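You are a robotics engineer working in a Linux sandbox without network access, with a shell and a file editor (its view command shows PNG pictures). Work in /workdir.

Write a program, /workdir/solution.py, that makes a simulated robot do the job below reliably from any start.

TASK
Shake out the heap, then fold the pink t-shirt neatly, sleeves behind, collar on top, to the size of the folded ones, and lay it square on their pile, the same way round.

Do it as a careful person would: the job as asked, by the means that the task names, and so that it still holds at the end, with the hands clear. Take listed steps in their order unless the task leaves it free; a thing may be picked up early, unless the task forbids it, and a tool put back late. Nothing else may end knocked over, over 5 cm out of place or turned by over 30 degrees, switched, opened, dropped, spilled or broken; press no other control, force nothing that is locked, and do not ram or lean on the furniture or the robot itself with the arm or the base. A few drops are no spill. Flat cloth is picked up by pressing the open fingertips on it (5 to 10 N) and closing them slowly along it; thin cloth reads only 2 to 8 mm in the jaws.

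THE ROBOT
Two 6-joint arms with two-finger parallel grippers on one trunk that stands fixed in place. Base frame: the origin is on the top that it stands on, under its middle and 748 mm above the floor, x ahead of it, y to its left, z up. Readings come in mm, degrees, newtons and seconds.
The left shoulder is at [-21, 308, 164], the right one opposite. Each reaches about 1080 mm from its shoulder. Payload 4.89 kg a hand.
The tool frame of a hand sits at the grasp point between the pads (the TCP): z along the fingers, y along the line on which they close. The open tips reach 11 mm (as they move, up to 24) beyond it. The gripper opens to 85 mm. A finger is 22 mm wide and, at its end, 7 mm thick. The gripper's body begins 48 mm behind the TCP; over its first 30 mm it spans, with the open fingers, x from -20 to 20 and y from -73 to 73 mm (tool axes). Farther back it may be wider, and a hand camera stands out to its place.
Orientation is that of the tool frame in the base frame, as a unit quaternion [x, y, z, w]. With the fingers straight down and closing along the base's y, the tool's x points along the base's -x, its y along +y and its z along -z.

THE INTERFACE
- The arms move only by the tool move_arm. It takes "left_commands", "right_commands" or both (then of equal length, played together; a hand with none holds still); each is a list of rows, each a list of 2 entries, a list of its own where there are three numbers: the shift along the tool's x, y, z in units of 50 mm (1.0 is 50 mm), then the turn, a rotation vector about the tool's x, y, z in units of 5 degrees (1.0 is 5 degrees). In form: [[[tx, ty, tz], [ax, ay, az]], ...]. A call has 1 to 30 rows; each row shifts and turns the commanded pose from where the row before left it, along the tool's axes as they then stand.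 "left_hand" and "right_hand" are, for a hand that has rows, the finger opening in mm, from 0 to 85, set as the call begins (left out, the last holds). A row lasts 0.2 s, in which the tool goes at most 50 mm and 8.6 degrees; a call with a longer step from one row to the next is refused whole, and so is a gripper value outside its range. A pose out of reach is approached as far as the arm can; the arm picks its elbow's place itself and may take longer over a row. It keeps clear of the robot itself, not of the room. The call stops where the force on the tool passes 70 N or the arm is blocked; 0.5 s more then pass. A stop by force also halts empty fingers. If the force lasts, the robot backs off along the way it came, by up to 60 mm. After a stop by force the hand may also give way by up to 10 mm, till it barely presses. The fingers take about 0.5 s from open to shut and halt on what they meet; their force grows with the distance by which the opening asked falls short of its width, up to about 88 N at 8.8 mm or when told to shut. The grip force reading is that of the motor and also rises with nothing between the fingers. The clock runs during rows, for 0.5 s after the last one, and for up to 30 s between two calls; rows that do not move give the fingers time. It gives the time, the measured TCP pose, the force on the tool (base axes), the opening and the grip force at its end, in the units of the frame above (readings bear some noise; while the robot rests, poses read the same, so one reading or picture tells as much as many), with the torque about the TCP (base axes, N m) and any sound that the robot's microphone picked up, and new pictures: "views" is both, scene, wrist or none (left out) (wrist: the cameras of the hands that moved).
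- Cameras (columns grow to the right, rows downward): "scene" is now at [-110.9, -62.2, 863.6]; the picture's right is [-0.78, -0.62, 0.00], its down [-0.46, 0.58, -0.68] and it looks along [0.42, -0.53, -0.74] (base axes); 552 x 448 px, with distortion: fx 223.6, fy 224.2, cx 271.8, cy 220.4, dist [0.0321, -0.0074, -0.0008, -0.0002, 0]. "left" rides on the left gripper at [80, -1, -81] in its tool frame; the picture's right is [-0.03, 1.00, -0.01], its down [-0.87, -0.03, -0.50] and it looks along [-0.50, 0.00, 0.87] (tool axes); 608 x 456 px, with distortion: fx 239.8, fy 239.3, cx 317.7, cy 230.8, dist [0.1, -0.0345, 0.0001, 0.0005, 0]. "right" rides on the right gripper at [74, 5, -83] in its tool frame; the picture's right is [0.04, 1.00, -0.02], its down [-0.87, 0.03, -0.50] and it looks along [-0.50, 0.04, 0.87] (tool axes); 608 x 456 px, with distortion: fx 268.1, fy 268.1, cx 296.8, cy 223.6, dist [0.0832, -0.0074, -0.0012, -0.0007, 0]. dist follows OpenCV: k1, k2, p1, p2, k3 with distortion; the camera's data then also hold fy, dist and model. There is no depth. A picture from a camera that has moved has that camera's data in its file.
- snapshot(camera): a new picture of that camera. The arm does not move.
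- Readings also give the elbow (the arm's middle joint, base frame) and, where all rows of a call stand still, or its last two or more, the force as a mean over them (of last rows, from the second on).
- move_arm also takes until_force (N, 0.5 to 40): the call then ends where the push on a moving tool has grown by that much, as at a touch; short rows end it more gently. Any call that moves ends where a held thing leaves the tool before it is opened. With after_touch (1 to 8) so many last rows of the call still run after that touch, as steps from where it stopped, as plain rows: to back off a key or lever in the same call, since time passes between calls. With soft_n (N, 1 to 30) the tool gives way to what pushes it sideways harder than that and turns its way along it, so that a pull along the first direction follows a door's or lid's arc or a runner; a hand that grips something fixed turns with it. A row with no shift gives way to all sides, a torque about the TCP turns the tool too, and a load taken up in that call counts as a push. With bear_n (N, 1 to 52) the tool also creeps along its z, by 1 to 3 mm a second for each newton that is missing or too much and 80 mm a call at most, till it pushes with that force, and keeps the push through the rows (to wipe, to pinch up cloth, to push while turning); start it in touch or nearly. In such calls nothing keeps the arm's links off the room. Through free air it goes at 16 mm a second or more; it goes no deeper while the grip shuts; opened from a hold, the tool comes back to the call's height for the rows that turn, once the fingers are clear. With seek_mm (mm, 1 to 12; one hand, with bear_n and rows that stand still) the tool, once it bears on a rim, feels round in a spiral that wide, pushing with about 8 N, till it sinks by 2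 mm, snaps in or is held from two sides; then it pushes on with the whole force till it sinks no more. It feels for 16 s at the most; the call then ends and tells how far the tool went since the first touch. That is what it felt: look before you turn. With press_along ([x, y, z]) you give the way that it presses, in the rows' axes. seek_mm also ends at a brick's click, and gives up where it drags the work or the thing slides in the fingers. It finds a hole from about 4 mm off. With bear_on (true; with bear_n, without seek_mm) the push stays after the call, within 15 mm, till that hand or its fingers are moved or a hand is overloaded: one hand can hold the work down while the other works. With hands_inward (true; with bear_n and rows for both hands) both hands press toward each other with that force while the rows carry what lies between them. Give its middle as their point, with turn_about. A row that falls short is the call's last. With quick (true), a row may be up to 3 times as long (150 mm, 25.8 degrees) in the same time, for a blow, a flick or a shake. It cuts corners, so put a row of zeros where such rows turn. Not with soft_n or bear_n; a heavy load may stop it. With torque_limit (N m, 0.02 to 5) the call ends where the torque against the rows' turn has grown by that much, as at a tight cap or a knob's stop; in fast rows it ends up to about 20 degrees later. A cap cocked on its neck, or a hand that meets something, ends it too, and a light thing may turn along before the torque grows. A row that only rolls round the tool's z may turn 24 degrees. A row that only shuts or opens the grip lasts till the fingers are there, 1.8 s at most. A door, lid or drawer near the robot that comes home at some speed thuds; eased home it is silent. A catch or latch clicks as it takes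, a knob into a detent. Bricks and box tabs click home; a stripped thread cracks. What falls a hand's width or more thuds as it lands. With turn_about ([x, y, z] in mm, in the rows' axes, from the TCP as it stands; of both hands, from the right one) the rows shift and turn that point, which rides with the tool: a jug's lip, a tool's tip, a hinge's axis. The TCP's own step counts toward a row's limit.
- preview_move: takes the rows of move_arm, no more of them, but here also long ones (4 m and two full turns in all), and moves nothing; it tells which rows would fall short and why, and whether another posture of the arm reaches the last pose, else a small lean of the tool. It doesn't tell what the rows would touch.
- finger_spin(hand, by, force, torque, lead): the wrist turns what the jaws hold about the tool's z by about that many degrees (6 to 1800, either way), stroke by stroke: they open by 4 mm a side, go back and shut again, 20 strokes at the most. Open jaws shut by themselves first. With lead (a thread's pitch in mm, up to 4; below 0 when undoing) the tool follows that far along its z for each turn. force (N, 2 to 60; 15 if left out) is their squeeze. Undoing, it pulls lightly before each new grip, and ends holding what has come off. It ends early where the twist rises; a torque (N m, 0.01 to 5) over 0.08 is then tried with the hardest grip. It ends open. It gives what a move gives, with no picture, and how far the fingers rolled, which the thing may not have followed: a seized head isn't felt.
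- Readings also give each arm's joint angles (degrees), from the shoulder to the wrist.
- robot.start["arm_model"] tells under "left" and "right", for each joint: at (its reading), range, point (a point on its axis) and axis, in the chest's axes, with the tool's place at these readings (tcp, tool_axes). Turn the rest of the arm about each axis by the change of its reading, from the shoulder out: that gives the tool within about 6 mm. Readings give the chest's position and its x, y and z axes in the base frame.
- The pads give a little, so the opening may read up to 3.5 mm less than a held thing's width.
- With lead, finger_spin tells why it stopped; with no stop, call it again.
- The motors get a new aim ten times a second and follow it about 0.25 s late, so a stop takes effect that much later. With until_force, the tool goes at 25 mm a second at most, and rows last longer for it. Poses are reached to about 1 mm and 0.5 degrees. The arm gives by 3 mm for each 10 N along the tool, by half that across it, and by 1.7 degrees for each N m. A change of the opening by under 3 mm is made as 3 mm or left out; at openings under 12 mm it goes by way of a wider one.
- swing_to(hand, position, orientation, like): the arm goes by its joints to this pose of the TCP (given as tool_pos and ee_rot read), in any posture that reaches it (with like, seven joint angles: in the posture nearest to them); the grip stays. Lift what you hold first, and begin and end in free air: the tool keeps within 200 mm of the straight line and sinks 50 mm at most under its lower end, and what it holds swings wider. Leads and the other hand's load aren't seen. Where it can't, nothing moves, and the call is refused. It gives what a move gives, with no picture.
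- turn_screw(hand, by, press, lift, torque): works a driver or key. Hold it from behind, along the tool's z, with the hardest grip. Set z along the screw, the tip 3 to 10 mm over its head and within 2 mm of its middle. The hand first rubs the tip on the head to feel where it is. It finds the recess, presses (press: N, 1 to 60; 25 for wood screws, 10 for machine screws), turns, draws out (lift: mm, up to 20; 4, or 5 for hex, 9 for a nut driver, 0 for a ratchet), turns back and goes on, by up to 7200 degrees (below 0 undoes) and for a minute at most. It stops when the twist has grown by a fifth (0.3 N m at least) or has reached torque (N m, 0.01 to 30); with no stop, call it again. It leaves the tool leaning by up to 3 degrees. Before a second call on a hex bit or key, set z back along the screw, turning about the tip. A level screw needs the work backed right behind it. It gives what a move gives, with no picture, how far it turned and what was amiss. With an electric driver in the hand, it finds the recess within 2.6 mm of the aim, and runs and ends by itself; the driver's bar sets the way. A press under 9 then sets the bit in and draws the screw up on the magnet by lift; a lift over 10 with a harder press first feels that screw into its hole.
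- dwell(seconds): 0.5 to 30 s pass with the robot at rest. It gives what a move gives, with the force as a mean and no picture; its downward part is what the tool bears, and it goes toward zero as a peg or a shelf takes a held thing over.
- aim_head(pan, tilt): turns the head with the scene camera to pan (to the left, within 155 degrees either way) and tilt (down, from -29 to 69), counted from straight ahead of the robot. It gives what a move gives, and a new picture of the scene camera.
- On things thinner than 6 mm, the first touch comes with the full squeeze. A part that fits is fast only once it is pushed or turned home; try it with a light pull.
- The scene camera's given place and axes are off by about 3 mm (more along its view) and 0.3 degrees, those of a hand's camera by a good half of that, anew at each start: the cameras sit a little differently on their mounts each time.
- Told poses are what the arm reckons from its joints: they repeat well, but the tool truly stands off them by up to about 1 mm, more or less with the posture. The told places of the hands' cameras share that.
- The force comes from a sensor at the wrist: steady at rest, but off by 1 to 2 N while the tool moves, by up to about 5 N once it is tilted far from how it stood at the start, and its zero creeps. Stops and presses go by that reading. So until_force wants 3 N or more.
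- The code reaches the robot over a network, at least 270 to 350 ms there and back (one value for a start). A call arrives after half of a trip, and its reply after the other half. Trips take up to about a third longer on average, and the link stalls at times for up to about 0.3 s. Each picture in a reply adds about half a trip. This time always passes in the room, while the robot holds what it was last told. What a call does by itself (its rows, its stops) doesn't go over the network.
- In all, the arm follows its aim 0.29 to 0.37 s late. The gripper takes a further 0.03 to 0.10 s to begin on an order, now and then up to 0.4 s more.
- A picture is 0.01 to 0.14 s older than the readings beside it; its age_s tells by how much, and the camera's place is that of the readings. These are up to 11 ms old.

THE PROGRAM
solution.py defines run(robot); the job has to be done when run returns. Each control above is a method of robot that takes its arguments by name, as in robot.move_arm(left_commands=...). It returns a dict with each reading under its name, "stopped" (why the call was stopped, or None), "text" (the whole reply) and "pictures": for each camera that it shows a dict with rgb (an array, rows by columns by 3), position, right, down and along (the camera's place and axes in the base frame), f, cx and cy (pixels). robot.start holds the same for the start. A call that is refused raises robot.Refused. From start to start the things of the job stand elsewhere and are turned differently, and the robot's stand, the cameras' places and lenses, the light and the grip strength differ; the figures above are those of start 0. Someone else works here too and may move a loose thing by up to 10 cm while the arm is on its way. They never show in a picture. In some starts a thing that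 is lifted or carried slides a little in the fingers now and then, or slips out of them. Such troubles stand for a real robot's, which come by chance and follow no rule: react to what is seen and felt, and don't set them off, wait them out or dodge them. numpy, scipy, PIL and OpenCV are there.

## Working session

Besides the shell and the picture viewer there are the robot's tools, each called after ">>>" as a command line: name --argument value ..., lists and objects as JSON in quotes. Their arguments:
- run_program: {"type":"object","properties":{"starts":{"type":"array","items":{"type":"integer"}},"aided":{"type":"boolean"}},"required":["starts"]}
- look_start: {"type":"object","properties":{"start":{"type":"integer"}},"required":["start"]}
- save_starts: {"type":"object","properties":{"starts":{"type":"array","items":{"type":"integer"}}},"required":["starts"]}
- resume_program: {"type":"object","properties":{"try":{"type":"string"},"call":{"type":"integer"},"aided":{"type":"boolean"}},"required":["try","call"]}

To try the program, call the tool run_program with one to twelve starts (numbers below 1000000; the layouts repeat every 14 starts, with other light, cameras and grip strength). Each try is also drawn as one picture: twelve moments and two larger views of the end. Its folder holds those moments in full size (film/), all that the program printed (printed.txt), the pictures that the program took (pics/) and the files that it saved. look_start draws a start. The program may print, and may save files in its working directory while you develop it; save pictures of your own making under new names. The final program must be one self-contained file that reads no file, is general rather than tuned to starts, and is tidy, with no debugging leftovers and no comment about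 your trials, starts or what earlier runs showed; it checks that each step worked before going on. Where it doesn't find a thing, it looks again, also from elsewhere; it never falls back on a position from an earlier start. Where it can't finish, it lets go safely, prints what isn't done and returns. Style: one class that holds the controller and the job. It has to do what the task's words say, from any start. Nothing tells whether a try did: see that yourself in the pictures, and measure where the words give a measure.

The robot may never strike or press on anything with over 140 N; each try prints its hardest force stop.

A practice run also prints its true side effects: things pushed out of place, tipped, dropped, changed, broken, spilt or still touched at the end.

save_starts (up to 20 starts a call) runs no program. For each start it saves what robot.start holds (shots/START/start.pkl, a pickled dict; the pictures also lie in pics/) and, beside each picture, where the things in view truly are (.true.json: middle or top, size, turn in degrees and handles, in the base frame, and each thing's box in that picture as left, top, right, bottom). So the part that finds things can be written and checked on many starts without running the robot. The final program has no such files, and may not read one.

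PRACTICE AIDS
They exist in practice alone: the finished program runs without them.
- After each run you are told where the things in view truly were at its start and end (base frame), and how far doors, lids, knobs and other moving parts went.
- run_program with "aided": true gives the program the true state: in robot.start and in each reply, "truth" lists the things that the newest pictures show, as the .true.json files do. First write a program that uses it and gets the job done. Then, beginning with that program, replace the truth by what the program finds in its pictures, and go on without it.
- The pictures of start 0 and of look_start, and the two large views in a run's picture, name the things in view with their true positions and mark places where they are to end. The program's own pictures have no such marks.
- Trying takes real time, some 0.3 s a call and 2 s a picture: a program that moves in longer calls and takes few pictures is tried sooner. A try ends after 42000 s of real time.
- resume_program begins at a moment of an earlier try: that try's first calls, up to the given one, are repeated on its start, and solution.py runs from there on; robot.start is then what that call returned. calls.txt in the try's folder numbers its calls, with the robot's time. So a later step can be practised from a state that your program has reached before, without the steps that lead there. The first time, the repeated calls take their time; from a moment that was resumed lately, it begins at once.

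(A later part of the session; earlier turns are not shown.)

>>> run_program --starts '[0,1,2,3,4,5,6,7,8,9,10,11]' --aided true

```text
start 0: the program ran to its end; ended at 336 s after 95 calls; force stops 0; side effects: none; picture: runs/013_start0/film.png
truly, at the start (base frame, mm): pink t-shirt middle [313.0, -429.0, 23.0], its own corners (two of the hem, then the upper outer ends) [[319.0, -508.0, -7.0], [309.0, -435.0, -7.0], [410.0, -377.0, -7.0], [237.0, -485.0, -7.0]], the middle of its top edge [334.0, -344.0, -3.0], 20% lying open
truly, at the end (base frame, mm): pink t-shirt middle [129.0, 182.0, 43.0], its own corners (two of the hem, then the upper outer ends) [[256.0, 187.0, 1.0], [240.0, 129.0, 12.0], [112.0, 161.0, 37.0], [63.0, 294.0, 34.0]], the middle of its top edge [195.0, 187.0, 41.0], 27% lying open; folded yellow t-shirt middle [102.0, 186.0, 20.0]; folded purple t-shirt middle [108.0, 179.0, 1.0]

start 1: the program ran to its end; ended at 240 s after 72 calls; force stops 0; side effects: rainbow tee is still touched; picture: runs/013_start1/film.png
truly, at the start (base frame, mm): pink t-shirt middle [371.0, -324.0, 28.0], its own corners (two of the hem, then the upper outer ends) [[369.0, -403.0, -2.0], [366.0, -330.0, -2.0], [473.0, -282.0, -3.0], [289.0, -372.0, -3.0]], the middle of its top edge [400.0, -242.0, 1.0], 21% lying open
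truly, at the end (base frame, mm): pink t-shirt middle [75.0, 234.0, 54.0], its own corners (two of the hem, then the upper outer ends) [[185.0, 262.0, 39.0], [119.0, 265.0, 36.0], [77.0, 238.0, 66.0], [62.0, 221.0, 37.0]], the middle of its top edge [194.0, 216.0, 38.0], 27% lying open; folded yellow t-shirt middle [96.0, 221.0, 25.0]; folded purple t-shirt middle [102.0, 216.0, 6.0]

start 2: the program ran to its end; ended at 296 s after 82 calls; force stops 0; side effects: none; picture: runs/013_start2/film.png
truly, at the start (base frame, mm): pink t-shirt middle [406.0, -269.0, 28.0], its own corners (two of the hem, then the upper outer ends) [[429.0, -345.0, -2.0], [404.0, -276.0, -2.0], [491.0, -198.0, -3.0], [344.0, -340.0, -3.0]], the middle of its top edge [409.0, -182.0, 1.0], 21% lying open
truly, at the end (base frame, mm): pink t-shirt middle [387.0, -34.0, 0.0], its own corners (two of the hem, then the upper outer ends) [[315.0, 235.0, -1.0], [600.0, 121.0, 5.0], [554.0, -205.0, 5.0], [256.0, -68.0, 22.0]], the middle of its top edge [316.0, -213.0, -2.0], 94% lying open; folded yellow t-shirt middle [135.0, 198.0, 26.0]; folded purple t-shirt middle [143.0, 198.0, 6.0]

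start 3: the program ran to its end; ended at 244 s after 70 calls; force stops 0; side effects: none; picture: runs/013_start3/film.png
truly, at the start (base frame, mm): pink t-shirt middle [396.0, -392.0, 25.0], its own corners (two of the hem, then the upper outer ends) [[393.0, -472.0, -5.0], [391.0, -399.0, -5.0], [498.0, -352.0, -6.0], [314.0, -440.0, -6.0]], the middle of its top edge [426.0, -311.0, -2.0], 20% lying open
truly, at the end (base frame, mm): pink t-shirt middle [197.0, 202.0, 52.0], its own corners (two of the hem, then the upper outer ends) [[266.0, 162.0, 35.0], [204.0, 253.0, 6.0], [187.0, 193.0, 55.0], [178.0, 239.0, 50.0]], the middle of its top edge [277.0, 110.0, 35.0], 22% lying open; folded yellow t-shirt middle [184.0, 161.0, 22.0]; folded purple t-shirt middle [186.0, 153.0, 3.0]

start 4: the program ran to its end; ended at 255 s after 80 calls; force stops 0; side effects: none; picture: runs/013_start4/film.png
truly, at the start (base frame, mm): pink t-shirt middle [305.0, -340.0, 32.0], its own corners (two of the hem, then the upper outer ends) [[322.0, -417.0, 1.0], [302.0, -347.0, 1.0], [394.0, -274.0, 1.0], [238.0, -407.0, 1.0]], the middle of its top edge [313.0, -253.0, 5.0], 21% lying open
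truly, at the end (base frame, mm): pink t-shirt middle [135.0, 199.0, 49.0], its own corners (two of the hem, then the upper outer ends) [[265.0, 187.0, 13.0], [237.0, 134.0, 23.0], [105.0, 211.0, 55.0], [127.0, 274.0, 52.0]], the middle of its top edge [200.0, 230.0, 48.0], 29% lying open; folded yellow t-shirt middle [100.0, 213.0, 29.0]; folded purple t-shirt middle [107.0, 207.0, 9.0]

start 5: the program ran to its end; ended at 113 s after 33 calls; force stops 0; side effects: rainbow tee is still touched; picture: runs/013_start5/film.png
truly, at the start (base frame, mm): pink t-shirt middle [375.0, -337.0, 30.0], its own corners (two of the hem, then the upper outer ends) [[378.0, -416.0, -1.0], [372.0, -344.0, -1.0], [475.0, -290.0, -1.0], [297.0, -390.0, -1.0]], the middle of its top edge [400.0, -254.0, 3.0], 21% lying open
truly, at the end (base frame, mm): pink t-shirt middle [422.0, 59.0, 304.0], its own corners (two of the hem, then the upper outer ends) [[280.0, 93.0, 85.0], [551.0, 14.0, 77.0], [639.0, -8.0, 402.0], [257.0, 137.0, 372.0]], the middle of its top edge [414.0, 25.0, 466.0], 15% lying open

start 6: the program ran to its end; ended at 273 s after 85 calls; force stops 0; side effects: none; picture: runs/013_start6/film.png
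truly, at the start (base frame, mm): pink t-shirt middle [345.0, -441.0, 24.0], its own corners (two of the hem, then the upper outer ends) [[362.0, -518.0, -6.0], [343.0, -448.0, -6.0], [436.0, -377.0, -7.0], [278.0, -506.0, -7.0]], the middle of its top edge [355.0, -355.0, -3.0], 21% lying open; folded yellow t-shirt middle [197.0, 39.0, 22.0]; folded purple t-shirt middle [203.0, 33.0, 2.0]
truly, at the end (base frame, mm): pink t-shirt middle [219.0, 44.0, 44.0], its own corners (two of the hem, then the upper outer ends) [[350.0, 107.0, 19.0], [339.0, -11.0, 25.0], [173.0, 26.0, 48.0], [194.0, 139.0, 13.0]], the middle of its top edge [299.0, 35.0, 39.0], 30% lying open; folded yellow t-shirt middle [197.0, 39.0, 21.0]; folded purple t-shirt middle [203.0, 33.0, 2.0]

start 7: the program ran to its end; ended at 283 s after 81 calls; force stops 0; side effects: none; picture: runs/013_start7/film.png
truly, at the start (base frame, mm): pink t-shirt middle [423.0, -299.0, 26.0], its own corners (two of the hem, then the upper outer ends) [[422.0, -379.0, -5.0], [419.0, -306.0, -5.0], [524.0, -256.0, -5.0], [343.0, -349.0, -5.0]], the middle of its top edge [450.0, -217.0, -1.0], 21% lying open
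truly, at the end (base frame, mm): pink t-shirt middle [383.0, -28.0, 0.0], its own corners (two of the hem, then the upper outer ends) [[337.0, 195.0, -5.0], [530.0, 112.0, -2.0], [537.0, -152.0, -5.0], [204.0, -41.0, 5.0]], the middle of its top edge [344.0, -196.0, -4.0], 74% lying open

start 8: the program ran to its end; ended at 261 s after 80 calls; force stops 0; side effects: none; picture: runs/013_start8/film.png
truly, at the start (base frame, mm): pink t-shirt middle [303.0, -522.0, 27.0], its own corners (two of the hem, then the upper outer ends) [[319.0, -599.0, -4.0], [301.0, -529.0, -4.0], [394.0, -459.0, -4.0], [235.0, -587.0, -4.0]], the middle of its top edge [314.0, -435.0, 0.0], 20% lying open
truly, at the end (base frame, mm): pink t-shirt middle [200.0, 62.0, 38.0], its own corners (two of the hem, then the upper outer ends) [[317.0, 55.0, 5.0], [320.0, -2.0, 11.0], [196.0, 112.0, 37.0], [71.0, 98.0, 21.0]], the middle of its top edge [175.0, 211.0, 35.0], 40% lying open; folded yellow t-shirt middle [171.0, 92.0, 24.0]; folded purple t-shirt middle [177.0, 98.0, 4.0]

start 9: the program ran to its end; ended at 276 s after 80 calls; force stops 0; side effects: rainbow tee is still touched; picture: runs/013_start9/film.png
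truly, at the start (base frame, mm): pink t-shirt middle [326.0, -348.0, 22.0], its own corners (two of the hem, then the upper outer ends) [[357.0, -421.0, -8.0], [325.0, -355.0, -8.0], [402.0, -268.0, -9.0], [272.0, -426.0, -9.0]], the middle of its top edge [318.0, -261.0, -5.0], 21% lying open
truly, at the end (base frame, mm): pink t-shirt middle [140.0, 201.0, 35.0], its own corners (two of the hem, then the upper outer ends) [[269.0, 192.0, -4.0], [254.0, 116.0, 1.0], [97.0, 171.0, 35.0], [44.0, 336.0, -1.0]], the middle of its top edge [207.0, 224.0, 43.0], 34% lying open; folded yellow t-shirt middle [113.0, 210.0, 19.0]; folded purple t-shirt middle [120.0, 205.0, 0.0]

start 10: the program ran to its end; ended at 219 s after 69 calls; force stops 0; side effects: none; picture: runs/013_start10/film.png
truly, at the start (base frame, mm): pink t-shirt middle [310.0, -321.0, 30.0], its own corners (two of the hem, then the upper outer ends) [[309.0, -400.0, 0.0], [306.0, -328.0, 0.0], [413.0, -279.0, 0.0], [230.0, -370.0, 0.0]], the middle of its top edge [339.0, -239.0, 4.0], 20% lying open
truly, at the end (base frame, mm): pink t-shirt middle [111.0, 149.0, 50.0], its own corners (two of the hem, then the upper outer ends) [[239.0, 134.0, 26.0], [173.0, 36.0, 4.0], [58.0, 67.0, 42.0], [58.0, 231.0, 47.0]], the middle of its top edge [193.0, 174.0, 53.0], 28% lying open; folded yellow t-shirt middle [101.0, 169.0, 28.0]; folded purple t-shirt middle [109.0, 164.0, 8.0]
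truly, parts that move: dressing up chest lid turns from 0 (shut) to 88 (open) degrees: 15.6 at the start, 15.6 to 15.6 on the way, 15.6 at the end

start 11: the program ran to its end; ended at 313 s after 97 calls; force stops 0; side effects: none; picture: runs/013_start11/film.png
truly, at the start (base frame, mm): pink t-shirt middle [305.0, -324.0, 28.0], its own corners (two of the hem, then the upper outer ends) [[330.0, -399.0, -2.0], [303.0, -331.0, -2.0], [387.0, -250.0, -2.0], [245.0, -397.0, -2.0]], the middle of its top edge [305.0, -237.0, 2.0], 21% lying open
truly, at the end (base frame, mm): pink t-shirt middle [34.0, 161.0, 49.0], its own corners (two of the hem, then the upper outer ends) [[158.0, 145.0, 8.0], [135.0, 67.0, 18.0], [-21.0, 73.0, 9.0], [-14.0, 257.0, 37.0]], the middle of its top edge [108.0, 203.0, 47.0], 27% lying open; folded yellow t-shirt middle [10.0, 182.0, 26.0]; folded purple t-shirt middle [17.0, 178.0, 6.0]
```

```bash
cd /workdir; ls; ls dev; ls runs 2>/dev/null | tail -20; wc -l dev/*.py
```

```text
__pycache__
dev
pics
runs
shots
solution.py
start0
tmp
devbase.py
dry.py
dry2.py
dry3.py
dryall.sh
dsum.sh
e1.py
e2.py
e3.py
fake.py
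gl.py
lib.py
mk.sh
mont.py
off.py
old
old_p5.txt
p0_head.py
p1_geom.py
p2_vision.py
p3_shapes.py
p5_job.py
pf.py
pz.py
sl.py
st.py
state.py
t1.py
t2.py
t3.py
t4.py
t5.py
v.py
x1.py
x2.py
x3.py
x4.py
x5.py
x6.py
009_start4
009_start5
009_start7
009_start8
009_start9
010_start12
011_start12
012_start12
013_start0
013_start1
013_start10
013_start11
013_start2
013_start3
013_start4
013_start5
013_start6
013_start7
013_start8
013_start9
   54 dev/devbase.py
   28 dev/dry.py
   21 dev/dry2.py
    9 dev/dry3.py
   17 dev/e1.py
   17 dev/e2.py
   53 dev/e3.py
   46 dev/fake.py
   16 dev/gl.py
  142 dev/lib.py
   19 dev/mont.py
   29 dev/off.py
   15 dev/p0_head.py
  148 dev/p1_geom.py
  133 dev/p2_vision.py
  210 dev/p3_shapes.py
  452 dev/p5_job.py
   12 dev/pf.py
   24 dev/pz.py
   16 dev/sl.py
   10 dev/st.py
    1 dev/state.py
   11 dev/t1.py
   16 dev/t2.py
    8 dev/t3.py
    9 dev/t4.py
   14 dev/t5.py
   69 dev/v.py
   35 dev/x1.py
   28 dev/x2.py
   55 dev/x3.py
   65 dev/x4.py
   12 dev/x5.py
   18 dev/x6.py
 1812 total
```

```bash
cd /workdir/dev; cat p5_job.py
```

```text
# ---------------------------------------------------------------- the job

OPEN, JAW, AJAR = 85.0, 40.0, 30.0  # finger openings: to look, to pinch, to let go
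PRESS = 7.0
LEANS = np.array([vec(0, 0)] + [lean * toward(way) for lean in (10, 21, 33, 45) for way in range(0, 360, 30)])
LEFT_PARKED = vec(30, 120, 680, 0, 0, 0)
LOOKOUTS = [(vec(320, 120, 500, 0, 27, 0), vec(373, -330, 500, 0, 18, 0)),
            (vec(330, 40, 430, 0, 30, 0), vec(400, -480, 480, 0, 10, 0)),
            (vec(400, 260, 520, 0, 20, 0), vec(400, -150, 520, 0, 10, 0))]
FIXTURES = [np.array([[-40, y - 102], [165, y - 102], [165, y + 102], [-40, y + 102]]) for y in (420, -420)]
FIXTURES.append(np.array([[-170, -55], [85, -55], [85, 55], [-170, 55]]))
P = dict(reach1=85, reach=125, bite=22, cuff=32, lean=40, arc=0.8, peg=17, low=75, end=0, taut=2, back=450, shake=80, carry=32, over=10, tilt=25, hemgrip=27, hlean=30, hbite=18, span=66, accept=2)


class Mishap(Exception):
    """A step did not work; the shirt has to be spread out anew."""


class Moved(Exception):
    """The shirt no longer lies where it was seen."""


class GiveUp(Exception):
    """The job can't be finished."""


class ShirtFolder:
    def __init__(self, robot):
        self.robot = robot
        self.reading = robot.start
        self.floor = -4.0    # height of the table's top
        self.table = None    # frame of the table's top
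        self.pile = None     # frame, size and height of the pile's top shirt
        self.place = None    # frame of the neck of the spread shirt
        self.shirt = None    # where the shirt is expected
        self.angle = None    # the way from its hem to its collar, once it is spread

    # ------------------------------------------------------------ moving

    def pose(self, hand):
        axes = Rotation.from_quat(self.reading[f"{hand}_ee_rot"]).as_matrix()
        lean = unit(-axes[:2, 2]) * np.degrees(np.arccos(min(-axes[2, 2], 1.0)))
        upright = Rotation.from_rotvec([lean[1], -lean[0], 0], degrees=True).as_matrix() @ axes
        joints = self.reading[f"{hand}_joint angles"]
        rough = (joints[6] - joints[0]) * (1 if hand == "left" else -1)
        yaw = rough + wrap(heading(-upright[:, 0]) - rough)
        return vec(self.reading[f"{hand}_tool_pos"] + TIP * axes[:, 2], yaw, lean)

    def holds(self, hand):
        return 0.5 < self.reading[f"{hand}_finger_gap"] < 15

    def send(self, **order):
        try:
            self.reading = self.robot.move_arm(**order)
        except self.robot.Refused as refusal:
            raise Mishap(f"a move was refused ({refusal})") from refusal
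        if self.reading["stopped"]:
            raise Mishap(self.reading["stopped"])

    def move(self, paths, step=44.0, opening=None, views=None, **options):
        """Take the hands through their lists of poses together, step mm a row; a pose out of reach is passed by."""
        keys = np.array([np.vstack([self.pose(hand), *path]) for hand, path in paths.items()])
        legs = np.diff(keys, axis=1)
        counts = np.maximum(np.linalg.norm(legs[..., :3], axis=2) / step, np.linalg.norm(legs[..., 3:], axis=2) / 7)
        ends = np.cumsum(np.maximum(counts.max(axis=0), 1))
        rows = int(np.ceil(ends[-1]))
        times = np.linspace(0, ends[-1], rows + 1)
        tracks = interpolate.interp1d(vec(0, ends), keys, axis=1)(times)
        for first in range(0, rows, 30):
            last = min(first + 30, rows)
            order = {f"{hand}_commands": rows_along(track[first:last + 1]) for hand, track in zip(paths, tracks)}
            if opening is not None and first == 0:
                order.update({f"{hand}_hand": opening for hand in paths})
            if views and last == rows:
                order["views"] = views
            self.send(**order, **options)
            off = np.linalg.norm(tracks - [[self.pose(hand)] for hand in paths], axis=2).max(axis=0)
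            if off[last] > 12 and "bear_n" not in options:
                passed = np.searchsorted(ends, times[first + np.argmin(off[first:last + 1])], "right") + 1
                if passed >= len(ends):
                    raise Mishap("an arm could not reach")
                rest = {hand: path[passed:] for hand, path in paths.items()}
                return self.move(rest, np.min(step), None, views, **options)

    def strain(self, hand, pose):
        """How far a pose goes past the joints' ranges or into the robot and the room; with the arm's spheres."""
        shape = arm_shape(hand, pose)
        if shape is None:
            return 500.0, rod(pose[:3], pose[:3], 50, 40)
        joints, inner, outer = shape
        spheres = np.vstack([inner, outer])
        hanging = rod(pose[:3], pose[:3] * [1, 1, 0], 36, 12)
        clear = [gap(spheres, TRUNK) - 15, gap(outer[11:], inner[:-3]) - 25, gap(hanging, inner[4:6]),
                 outer[:16, 2].min() - self.floor - 70]
        if self.table is not None:
            clear.append(-(to_frame(self.table, outer[:, :2])[:, 0] + outer[:, 3]).max() - 10)
        beyond = np.maximum(np.maximum(JOINT_LOW - joints, joints - JOINT_HIGH), 0)
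        return 5 * beyond.sum() - np.minimum(clear, 0).sum(), spheres

    def trouble(self, paths):
        """The worst strain and crowding on the straight ways through the hands' poses."""
        count = len(next(iter(paths.values())))
        keys = np.array([paths.get(hand, [self.pose(hand)] * count) for hand in HANDS])
        run = vec(0, np.cumsum(np.linalg.norm(np.diff(keys, axis=1) * [1, 1, 1, 2, 4, 4], axis=2).max(axis=0) + 1))
        worst = 0.0
        for poses in interpolate.interp1d(run, keys.swapaxes(0, 1), axis=0)(np.arange(run[-1], 20, -45)):
            (left, a), (right, b) = (self.strain(hand, pose) for hand, pose in zip(HANDS, poses))
            worst = max(worst, 10 * (left + right) + crowding(gap(a, b)))
        return worst

    def rise(self, hand, height=120.0):
        pose = self.pose(hand)
        pose[2] = max(pose[2], self.floor + height)
        return pose

    def travel(self, goals, **options):
        """Take empty hands up and over to their goals, by the first way that keeps the arms clear."""
        starts = np.array([self.rise(hand) for hand in goals])
        ends = np.array(list(goals.values()))
        turning, leading = vec(0, 0, 0, 1, 1, 1), np.eye(len(goals))[:, :1]
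        best_cost, best = np.inf, None
        for share in (0.5, turning, 1 - turning, leading, 1 - leading):
            way = {hand: [a, via, b] for hand, a, via, b in zip(goals, starts, starts + share * (ends - starts), ends)}
            cost = self.trouble(way)
            if cost < best_cost:
                best_cost, best = cost, way
            if cost < 10:
                break
        self.move(best, **options)

    def leanings(self, hand, pose, level=False):
        """The pose with each of the added leans, their costs and the arm's spheres; level keeps both tips level."""
        leans = to_world(vec(0, 0, pose[3]), LEANS[np.abs(LEANS[:, 1]) < 1] if level else LEANS)
        poses = pose + np.pad(leans, ((0, 0), (4, 0)))
        strains, spheres = zip(*(self.strain(hand, trial) for trial in poses))
        return poses, 10 * np.array(strains) + np.sum(leans ** 2, axis=1) / (12 if level else 40), spheres

    def ease(self, hand, pose):
        poses, costs, _ = self.leanings(hand, pose)
        return poses[np.argmin(costs)]

    def turnings(self, hand, path):
        """The steps to choose from for each way round in which a hand can follow a path."""
        turned = (np.array(path) + vec(0, 0, 0, 180 * half_turns, 0, 0) for half_turns in range(-3, 4))
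        return [[self.leanings(hand, pose, k < 2) for k, pose in enumerate(poses)] for poses in turned
                if all(abs(pose[3] - heading(pose[:3] - ARM_FOOT[hand])) < 150 for pose in poses)]

    def plan(self, paths):
        """Share two paths out among the hands, or give one to the right hand, turned and leant as the arms do best.

        A path begins with the poses above and on the place that is pinched.
        """
        if len(paths) == 2:
            pairs = [pair for a, b in (paths, paths[::-1])
                     for pair in itertools.product(self.turnings("left", a), self.turnings("right", b))]
        else:
            idle = [part[:1] for part in self.leanings("left", self.pose("left"))]
            pairs = [([idle] * len(steps), steps) for steps in self.turnings("right", paths[0])]
        best_cost, best = np.inf, None
        for pair in pairs:
            cost, left, right = cheapest_leans(*pair)
            chosen = {"left": left, "right": right} if len(paths) == 2 else {"right": right}
            if cost < best_cost:
                cost += self.trouble(chosen)
            if cost < best_cost:
                best_cost, best = cost, chosen
        self.note("plan", cost=best_cost, paths=best)
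        if best_cost > 1500:
            raise Mishap("the arms can't follow the path")
        return best

    # ------------------------------------------------------------ looking

    def pictures(self):
        """The hands' pictures of the last move, each with its tool's frame."""
        return [dict(self.reading["pictures"][hand], tool=tool_frame(self.pose(hand)))
                for hand in HANDS if hand in self.reading["pictures"]]

    def top(self):
        local = to_frame(self.table, MAP)
        return (local[..., 0] < 4) & (local[..., 0] > -780) & (local[..., 1] > -4) & (local[..., 1] < 1100)

    def pile_mask(self):
        return fill(to_world(self.pile["frame"], FOLDED * self.pile["size"]))

    def pile_size(self):
        return self.pile["size"] * FOLDED_SIZE

    def pink_in(self, pictures, height=4.0):
        return find_pink(pictures, self.floor + height, self.top() & ~morph(self.pile_mask(), cv2.MORPH_DILATE, 18))

    def look(self, height=4.0):
        """Look at the shirt with both hands; where it isn't wholly in view, look again from elsewhere."""
        for elsewhere in (vec(400, -260), vec(400, 0), vec(400, 200), None):
            x, y = to_frame(self.table, self.shirt)
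            x, y = np.clip(to_world(self.table, [min(x, -200), y]), [350, -260], [600, 200])
            self.travel({"left": self.ease("left", vec(x, y + 150, 430, -90, 0, 0)),
                         "right": self.ease("right", vec(x, y - 150, 430, 90, 0, 0))}, opening=OPEN, views="wrist")
            cloth = self.pink_in(self.pictures(), height)
            self.note("look", cloth=cloth)
            expected, self.shirt = self.shirt, cloth["middle"] if cloth else elsewhere
            if cloth and (cloth["whole"] or np.linalg.norm(self.shirt - expected) < 50):
                return cloth
        raise GiveUp("the pink shirt is not to be seen on the table")

    def survey(self):
        """Find the table, the pile and the heap, and choose where to work."""
        for left, right in LOOKOUTS:
            self.travel({"left": left, "right": right}, opening=OPEN, views="wrist")
            pictures = self.pictures()
            self.table = find_table(pictures, self.floor)
            self.pile = find_pile(pictures[:1], self.floor + PILE_HEIGHT, self.top(), vec(1, 1))
            heap = self.pile and self.pink_in(pictures)
            if heap:
                self.shirt = heap["middle"]
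                self.feel_table(heap)
                self.table = find_table(pictures, self.floor)
                if self.measure_pile():
                    self.place = self.choose_place()
                    return
        raise GiveUp("the pink heap and the pile were not both found")

    def clearance(self):
        """Map of the distance to the pile and to what the robot stands on."""
        taken = np.any([self.pile_mask()] + [fill(polygon) for polygon in FIXTURES], axis=0)
        return (ndimage.distance_transform_edt(~taken) - ndimage.distance_transform_edt(taken)) * CELL

    def feel_table(self, heap):
        free = (self.clearance() > 90) & morph(self.top() & ~heap["mask"], cv2.MORPH_ERODE, 130)
        spot = MAP[free][nearest(MAP[free], vec(420, 0))]
        self.move({"left": [vec(330, 250, 500, 0, 0, 0)] * 2,
                   "right": [vec(spot, 180, 0, 0, 0), vec(spot, 15, 0, 0, 0)]}, opening=JAW)
        self.press(["right"])
        self.floor = self.pose("right")[2] + 2.5

    def view_pile(self):
        """Two pictures of the pile from the right hand."""
        middle = to_world(self.pile["frame"], [-FOLDED_SIZE[0] / 2, 0])
        self.travel({"right": self.rise("right", 230), "left": LEFT_PARKED}, opening=OPEN)
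        pictures = []
        for offset, lean in ((vec(60, 10), vec(28, 0)), (vec(156, -86), vec(38, -10))):
            self.travel({"right": self.ease("right", vec(middle + offset, 270, 0, lean))}, views="wrist")
            pictures += self.pictures()
        return pictures

    def measure_pile(self):
        pile = find_pile(self.view_pile(), self.floor + PILE_HEIGHT, self.top())
        self.note("pile", pile=pile, floor=self.floor)
        self.pile = pile or self.pile
        return pile is not None

    def choose_place(self):
        """The frame in which to spread the shirt, with the most room for it and for the hands that fold it."""
        clearance = self.clearance()
        body = np.vstack([resample(SPREAD, 30) * [1, 0.95], [HEM - [55, 5], (HEM - [55, 5]) * [1, -1]]])
        grips = np.array([p * [1, s] for p in (vec(-5, 66), vec(-60, 168), vec(-120, 212), vec(-410, 156)) for s in (1, -1)])
        origins = np.stack(np.meshgrid(np.arange(250, 600, 10), np.arange(-480, -100, 10)), -1).reshape(-1, 1, 2)
        best_score, best = -np.inf, None
        for angle in range(-120, -95, 3):
            points = origins + to_world(vec(0, 0, angle), np.vstack([grips, body]))
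            free = ndimage.map_coordinates(clearance, np.moveaxis((points - MAP_ORIGIN) / CELL, -1, 0), order=0)
            local, n = to_frame(self.table, points), len(grips)
            feet = np.hstack([np.linalg.norm(points[:, :n] - foot[:2], axis=2) for foot in ARM_FOOT.values()])
            room = np.hstack([free[:, :n] - 62, free[:, n:] - 20, -local[:, :n, 0] - 90, local[..., 1] - 100,
                              feet - 270, (900 - feet) / 2])
            score = -np.exp(-room / 15).sum(axis=1) - 0.05 * abs(angle + 108)
            if score.max() > best_score:
                best_score, best = score.max(), vec(origins[np.argmax(score), 0], angle)
        return best

    # ------------------------------------------------------------ handling cloth

    def grip_poses(self, point, outward, bite):
        """Poses above and on an edge of the cloth, with the inner fingertip bite mm within it."""
        spot = point + (JAW / 2 - bite) * toward(outward)
        return [vec(spot, self.floor + height, outward + 90, 0, 0) for height in (120, 4)]

    def parting(self, pose, way):
        """The poses that draw opened fingers off the cloth."""
        return [pose + vec(25 * way, 15, 0, 0, 0), pose + vec(45 * way, 115, 0, -0.5 * pose[4:])]

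    def press(self, hands):
        """Let the fingertips sink until they bear on what is under them."""
        for _ in range(8):
            self.move({hand: [self.pose(hand)] * 3 for hand in hands}, bear_n=PRESS)
            if min(self.reading[f"{hand}_contact_force"][2] for hand in hands) > PRESS - 2.5:
                return
        raise Mishap("the fingers met nothing")

    def pinch(self, paths, cloth):
        """Pinch the cloth where the paths begin; a hand that catches nothing tries again farther in."""
        self.travel({hand: path[0] for hand, path in paths.items()}, opening=OPEN, views="wrist")
        self.note("hover", cloth=cloth, paths=paths)
        spots = {hand: path[1] for hand, path in paths.items()}
        for _ in range(3):
            self.move({hand: [spot + vec(0, 0, 18, 0, 0, 0), spot] for hand, spot in spots.items()},
                      step=vec(40, 7), opening=JAW)
            self.press(spots)
            self.move({hand: [self.pose(hand)] for hand in spots}, opening=0, bear_n=PRESS)
            spots = {hand: spot + vec(8 * unit(cloth["middle"] - spot[:2]), 0, 0, 0, 0)
                     for hand, spot in spots.items() if not self.holds(hand)}
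            if not spots:
                return
            self.move({hand: [self.rise(hand, 50)] for hand in spots})
            self.move({hand: [self.pose(hand)] for hand in spots}, opening=JAW)
        raise Mishap("a pinch caught no cloth")

    def carry(self, paths, first, last, **options):
        """Follow a stretch of the paths, and make sure that the cloth came along."""
        self.move({hand: path[first:last] for hand, path in paths.items()}, **options)
        if not all(self.holds(hand) for hand in paths):
            raise Mishap("the cloth slipped from the fingers")

    def let_go(self, paths):
        self.move({hand: [self.pose(hand), self.pose(hand), *path[-2:]] for hand, path in paths.items()},
                  step=25.0, opening=AJAR)

    # ------------------------------------------------------------ spreading

    def draw_out(self, cloth):
        """Pull the heap along the table by the corner that sticks out of it farthest."""
        ring = cloth["outline"]
        spokes = ring - cloth["middle"]
        point, outward = edge_at(ring, np.argmax(np.linalg.norm(spokes, axis=1) + 0.3 * spokes @ toward(30)))
        above, on = self.grip_poses(point, heading(outward), 37)
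        pull = to_world(self.table, vec(-230, to_frame(self.table, point)[1] + 520)) - on[:2]
        path = [above, on] + [on + vec(share * pull, rise, 0, 0, 0) for share, rise in ((0.3, 70), (0.88, 70), (1, 14))]
        self.travel({"left": vec(350, 470, 430, -90, 0, 0)})
        paths = self.plan([path + self.parting(path[-1], unit(pull))])
        self.pinch(paths, cloth)
        self.carry(paths, 2, -2, step=35.0)
        self.let_go(paths)
        self.shirt = on[:2] + pull - 230 * unit(pull)

    def shake_out(self, cloth, holds, flip):
        """Lift the shirt by two places on its top edge, shake it, and lay it down; with flip, on its other face."""
        ahead, mirror, paths = toward(self.place[2]), vec(1, -1 if flip else 1), []
        lopsided = (holds[0][2] + holds[1][2])[1] * mirror[1]
        for point, facing, spot in holds:
            above, on = self.grip_poses(point, facing, P["peg"])
            x, y = spot * mirror - [P["peg"] / 2, 0]
            y += np.sign(y) * P["taut"]
            yaw = on[3] + wrap(self.place[2] - facing + 180 * flip)
            path = [above, on, on + vec(-60 * toward(facing), 250, 0, 0, 0)]
            for back, aside, height in ((210, 0.5, 525 + x), (P["back"], 0.6, 435 + x), (P["back"] - 90, 0.9, 358 + x),
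                                        (130, 1, P["low"] - 22), (0, 0, 14)):
                path.append(vec(to_world(self.place, [x - back, y - aside * lopsided]), self.floor + height, yaw, 0, 0))
            path[2:4] = np.linspace(path[2], path[3], 4)
            paths.append(path + self.parting(path[-1], ahead))
        paths = self.plan(paths)
        self.pinch(paths, cloth)
        self.carry(paths, 2, 6)
        dips = vec(1, 1, 0, 0, 1, 1, 0, 0)[:, None] * vec(0, 0, P["shake"], 0, 0, 0)
        self.carry({hand: path[5] - dips for hand, path in paths.items()}, 0, None, step=140.0, quick=True)
        self.carry(paths, 6, -2, step=35.0)
        self.let_go(paths)
        self.shirt = to_world(self.place, [HEM[0] / 2, 0])

    def spread(self):
        """Shake the shirt out until it lies flat on its face."""
        lays = 0
        for _ in range(8):
            cloth = self.look()
            ring, face_up = cloth["outline"], cloth["print"] > 600
            if lays:
                frame, flaw = judge_spread(ring, self.place[2])
                self.note("flat", frame=frame, flaw=flaw)
                if flaw < P["accept"] + 3 * lays and not face_up:
                    self.angle = frame[2]
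                    return cloth
                self.shake_out(cloth, shoulder_holds(ring, self.place, P["reach"]), face_up)
                lays += 1
                continue
            misfit, frame = find_sleeve(ring)
            self.note("sleeve", misfit=misfit, frame=frame)
            if misfit < 3.8 or cloth["area"] > 45000:
                self.shake_out(cloth, shoulder_holds(ring, frame, P["reach1"]), True)
                lays += 1
            else:
                self.draw_out(cloth)
        raise GiveUp("the shirt would not lie flat")

    # ------------------------------------------------------------ folding

    def fold(self, cloth, grips, line, inward, height, lean):
        """Carry two places on the cloth's edge, each with its bite, over a line given by a point and the way across."""
        paths = []
        for point, bite in grips:
            above, on = self.grip_poses(point, heading(-inward), bite)
            arm = (line - on[:2]) @ inward
            arc = ((0.34, 0.45 * arm, 0.2), (0.9, 0.75 * arm, 0.5), (1.6, 0.45 * arm, 0.85), (2, 0, 1))
            path = [above, on] + [on + vec(share * arm * inward, max(rise, height), 0, tilt * lean * inward)
                                  for share, rise, tilt in arc]
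            paths.append(path + self.parting(path[-1], inward))
        paths = self.plan(paths)
        self.pinch(paths, cloth)
        self.carry(paths, 2, -2, step=30.0)
        self.let_go(paths)

    def fold_side(self, cloth, side):
        """Fold one side in, with its sleeve: first the left one as the shirt lies, then the right."""
        half, stations = self.pile_size()[1] / 2, np.arange(50, 200, 10)
        frame = settle(cloth["outline"], self.angle, stations, turn=False)
        local = to_frame(frame, cloth["outline"]) * [1, side]
        near, far = np.median(sides_at(local, stations), axis=1)
        # Pinching draws the shirt toward the hands, and the line with it.
        line = half + 13 if side > 0 else far + 2 * half + 10
        x = local[np.argmax(local @ [-1, 1]), 0] + P["hemgrip"]
        grips = [(local[np.argmax(local[:, 1])], P["cuff"]), (vec(x, sides_at(local, [x + 8])[0]), P["bite"])]
        self.fold(cloth, [(to_world(frame, point * [1, side]), bite) for point, bite in grips],
                  to_world(frame, [0, side * line]), -side * toward(self.angle + 90), 16, P["lean"])
        cloth = self.look()
        edge = sides_at(to_frame(frame, cloth["outline"]) * [1, side], np.arange(20, 390, 60))
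        self.note("side", line=line, edge=edge[0], width=edge[0] - edge[1])
        return cloth

    def fold_in_half(self, cloth):
        """Lay the collar end over onto the hem."""
        ring = cloth["outline"]
        frame = settle(ring, self.angle, np.arange(40, 380, 10))
        grips = [(ring[nearest(ring, to_world(frame, [-HEM[0] - 10, y]))], P["hbite"]) for y in (P["span"], -P["span"])]
        length = np.mean([to_frame(frame, point)[0] for point, _ in grips])
        self.note("strip", frame=frame, length=length)
        self.fold(cloth, grips, to_world(frame, [length / 2 + 5, 0]), -toward(frame[2]), 24, P["hlean"])
        self.angle, self.shirt = wrap(frame[2] + 180), to_world(frame, [length / 4, 0])
        return self.look(12)

    def stack(self, cloth):
        """Lift the folded shirt by the corners of its open end and drape it on the pile."""
        ring = hull(cloth["outline"])
        packet, pile = settle(ring, self.angle, np.arange(30, 170, 10)), self.pile["frame"]
        local, back, paths = to_frame(packet, ring), -toward(packet[2]), []
        start = -(self.pile_size()[0] + local[:, 0].max()) / 2
        self.note("packet", frame=packet, length=local[:, 0].max(), sides=sides_at(local, np.arange(20, 200, 40)))
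        for y in (P["span"], -P["span"]):
            length = local[np.abs(local[:, 1] - y) < 10, 0].max()
            above, on = self.grip_poses(to_world(packet, [length, y]), packet[2], P["carry"])
            hang, yaw = length - 12, on[3] + wrap(pile[2] - packet[2])
            path = [above, on, on + vec(0.3 * hang * back, 0.6 * hang, 0, 0, 0), on + vec(0.7 * hang * back, hang + 90, 0, 0, 0)]
            drape = [vec(to_world(pile, [start + hang * s * (1.3 - 0.3 * s) + P["over"] * (1 - s), y]),
                         self.pile["z"] + 16 + hang * (1 - s) * (1 + 0.3 * s), yaw, s * P["tilt"] * toward(pile[2]))
                     for s in np.linspace(0, 1, 8)]
            path[3:] = [*np.linspace(path[3], drape[0] + vec(0, 0, 45, 0, 0, 0), 5), *drape]
            paths.append(path + self.parting(path[-1], toward(pile[2])))
        paths = self.plan(paths)
        self.pinch(paths, cloth)
        self.carry(paths, 2, 4, step=30.0)
        self.carry(paths, 4, 8, step=25.0)
        self.carry(paths, 8, -2, step=20.0)
        self.let_go(paths)
```

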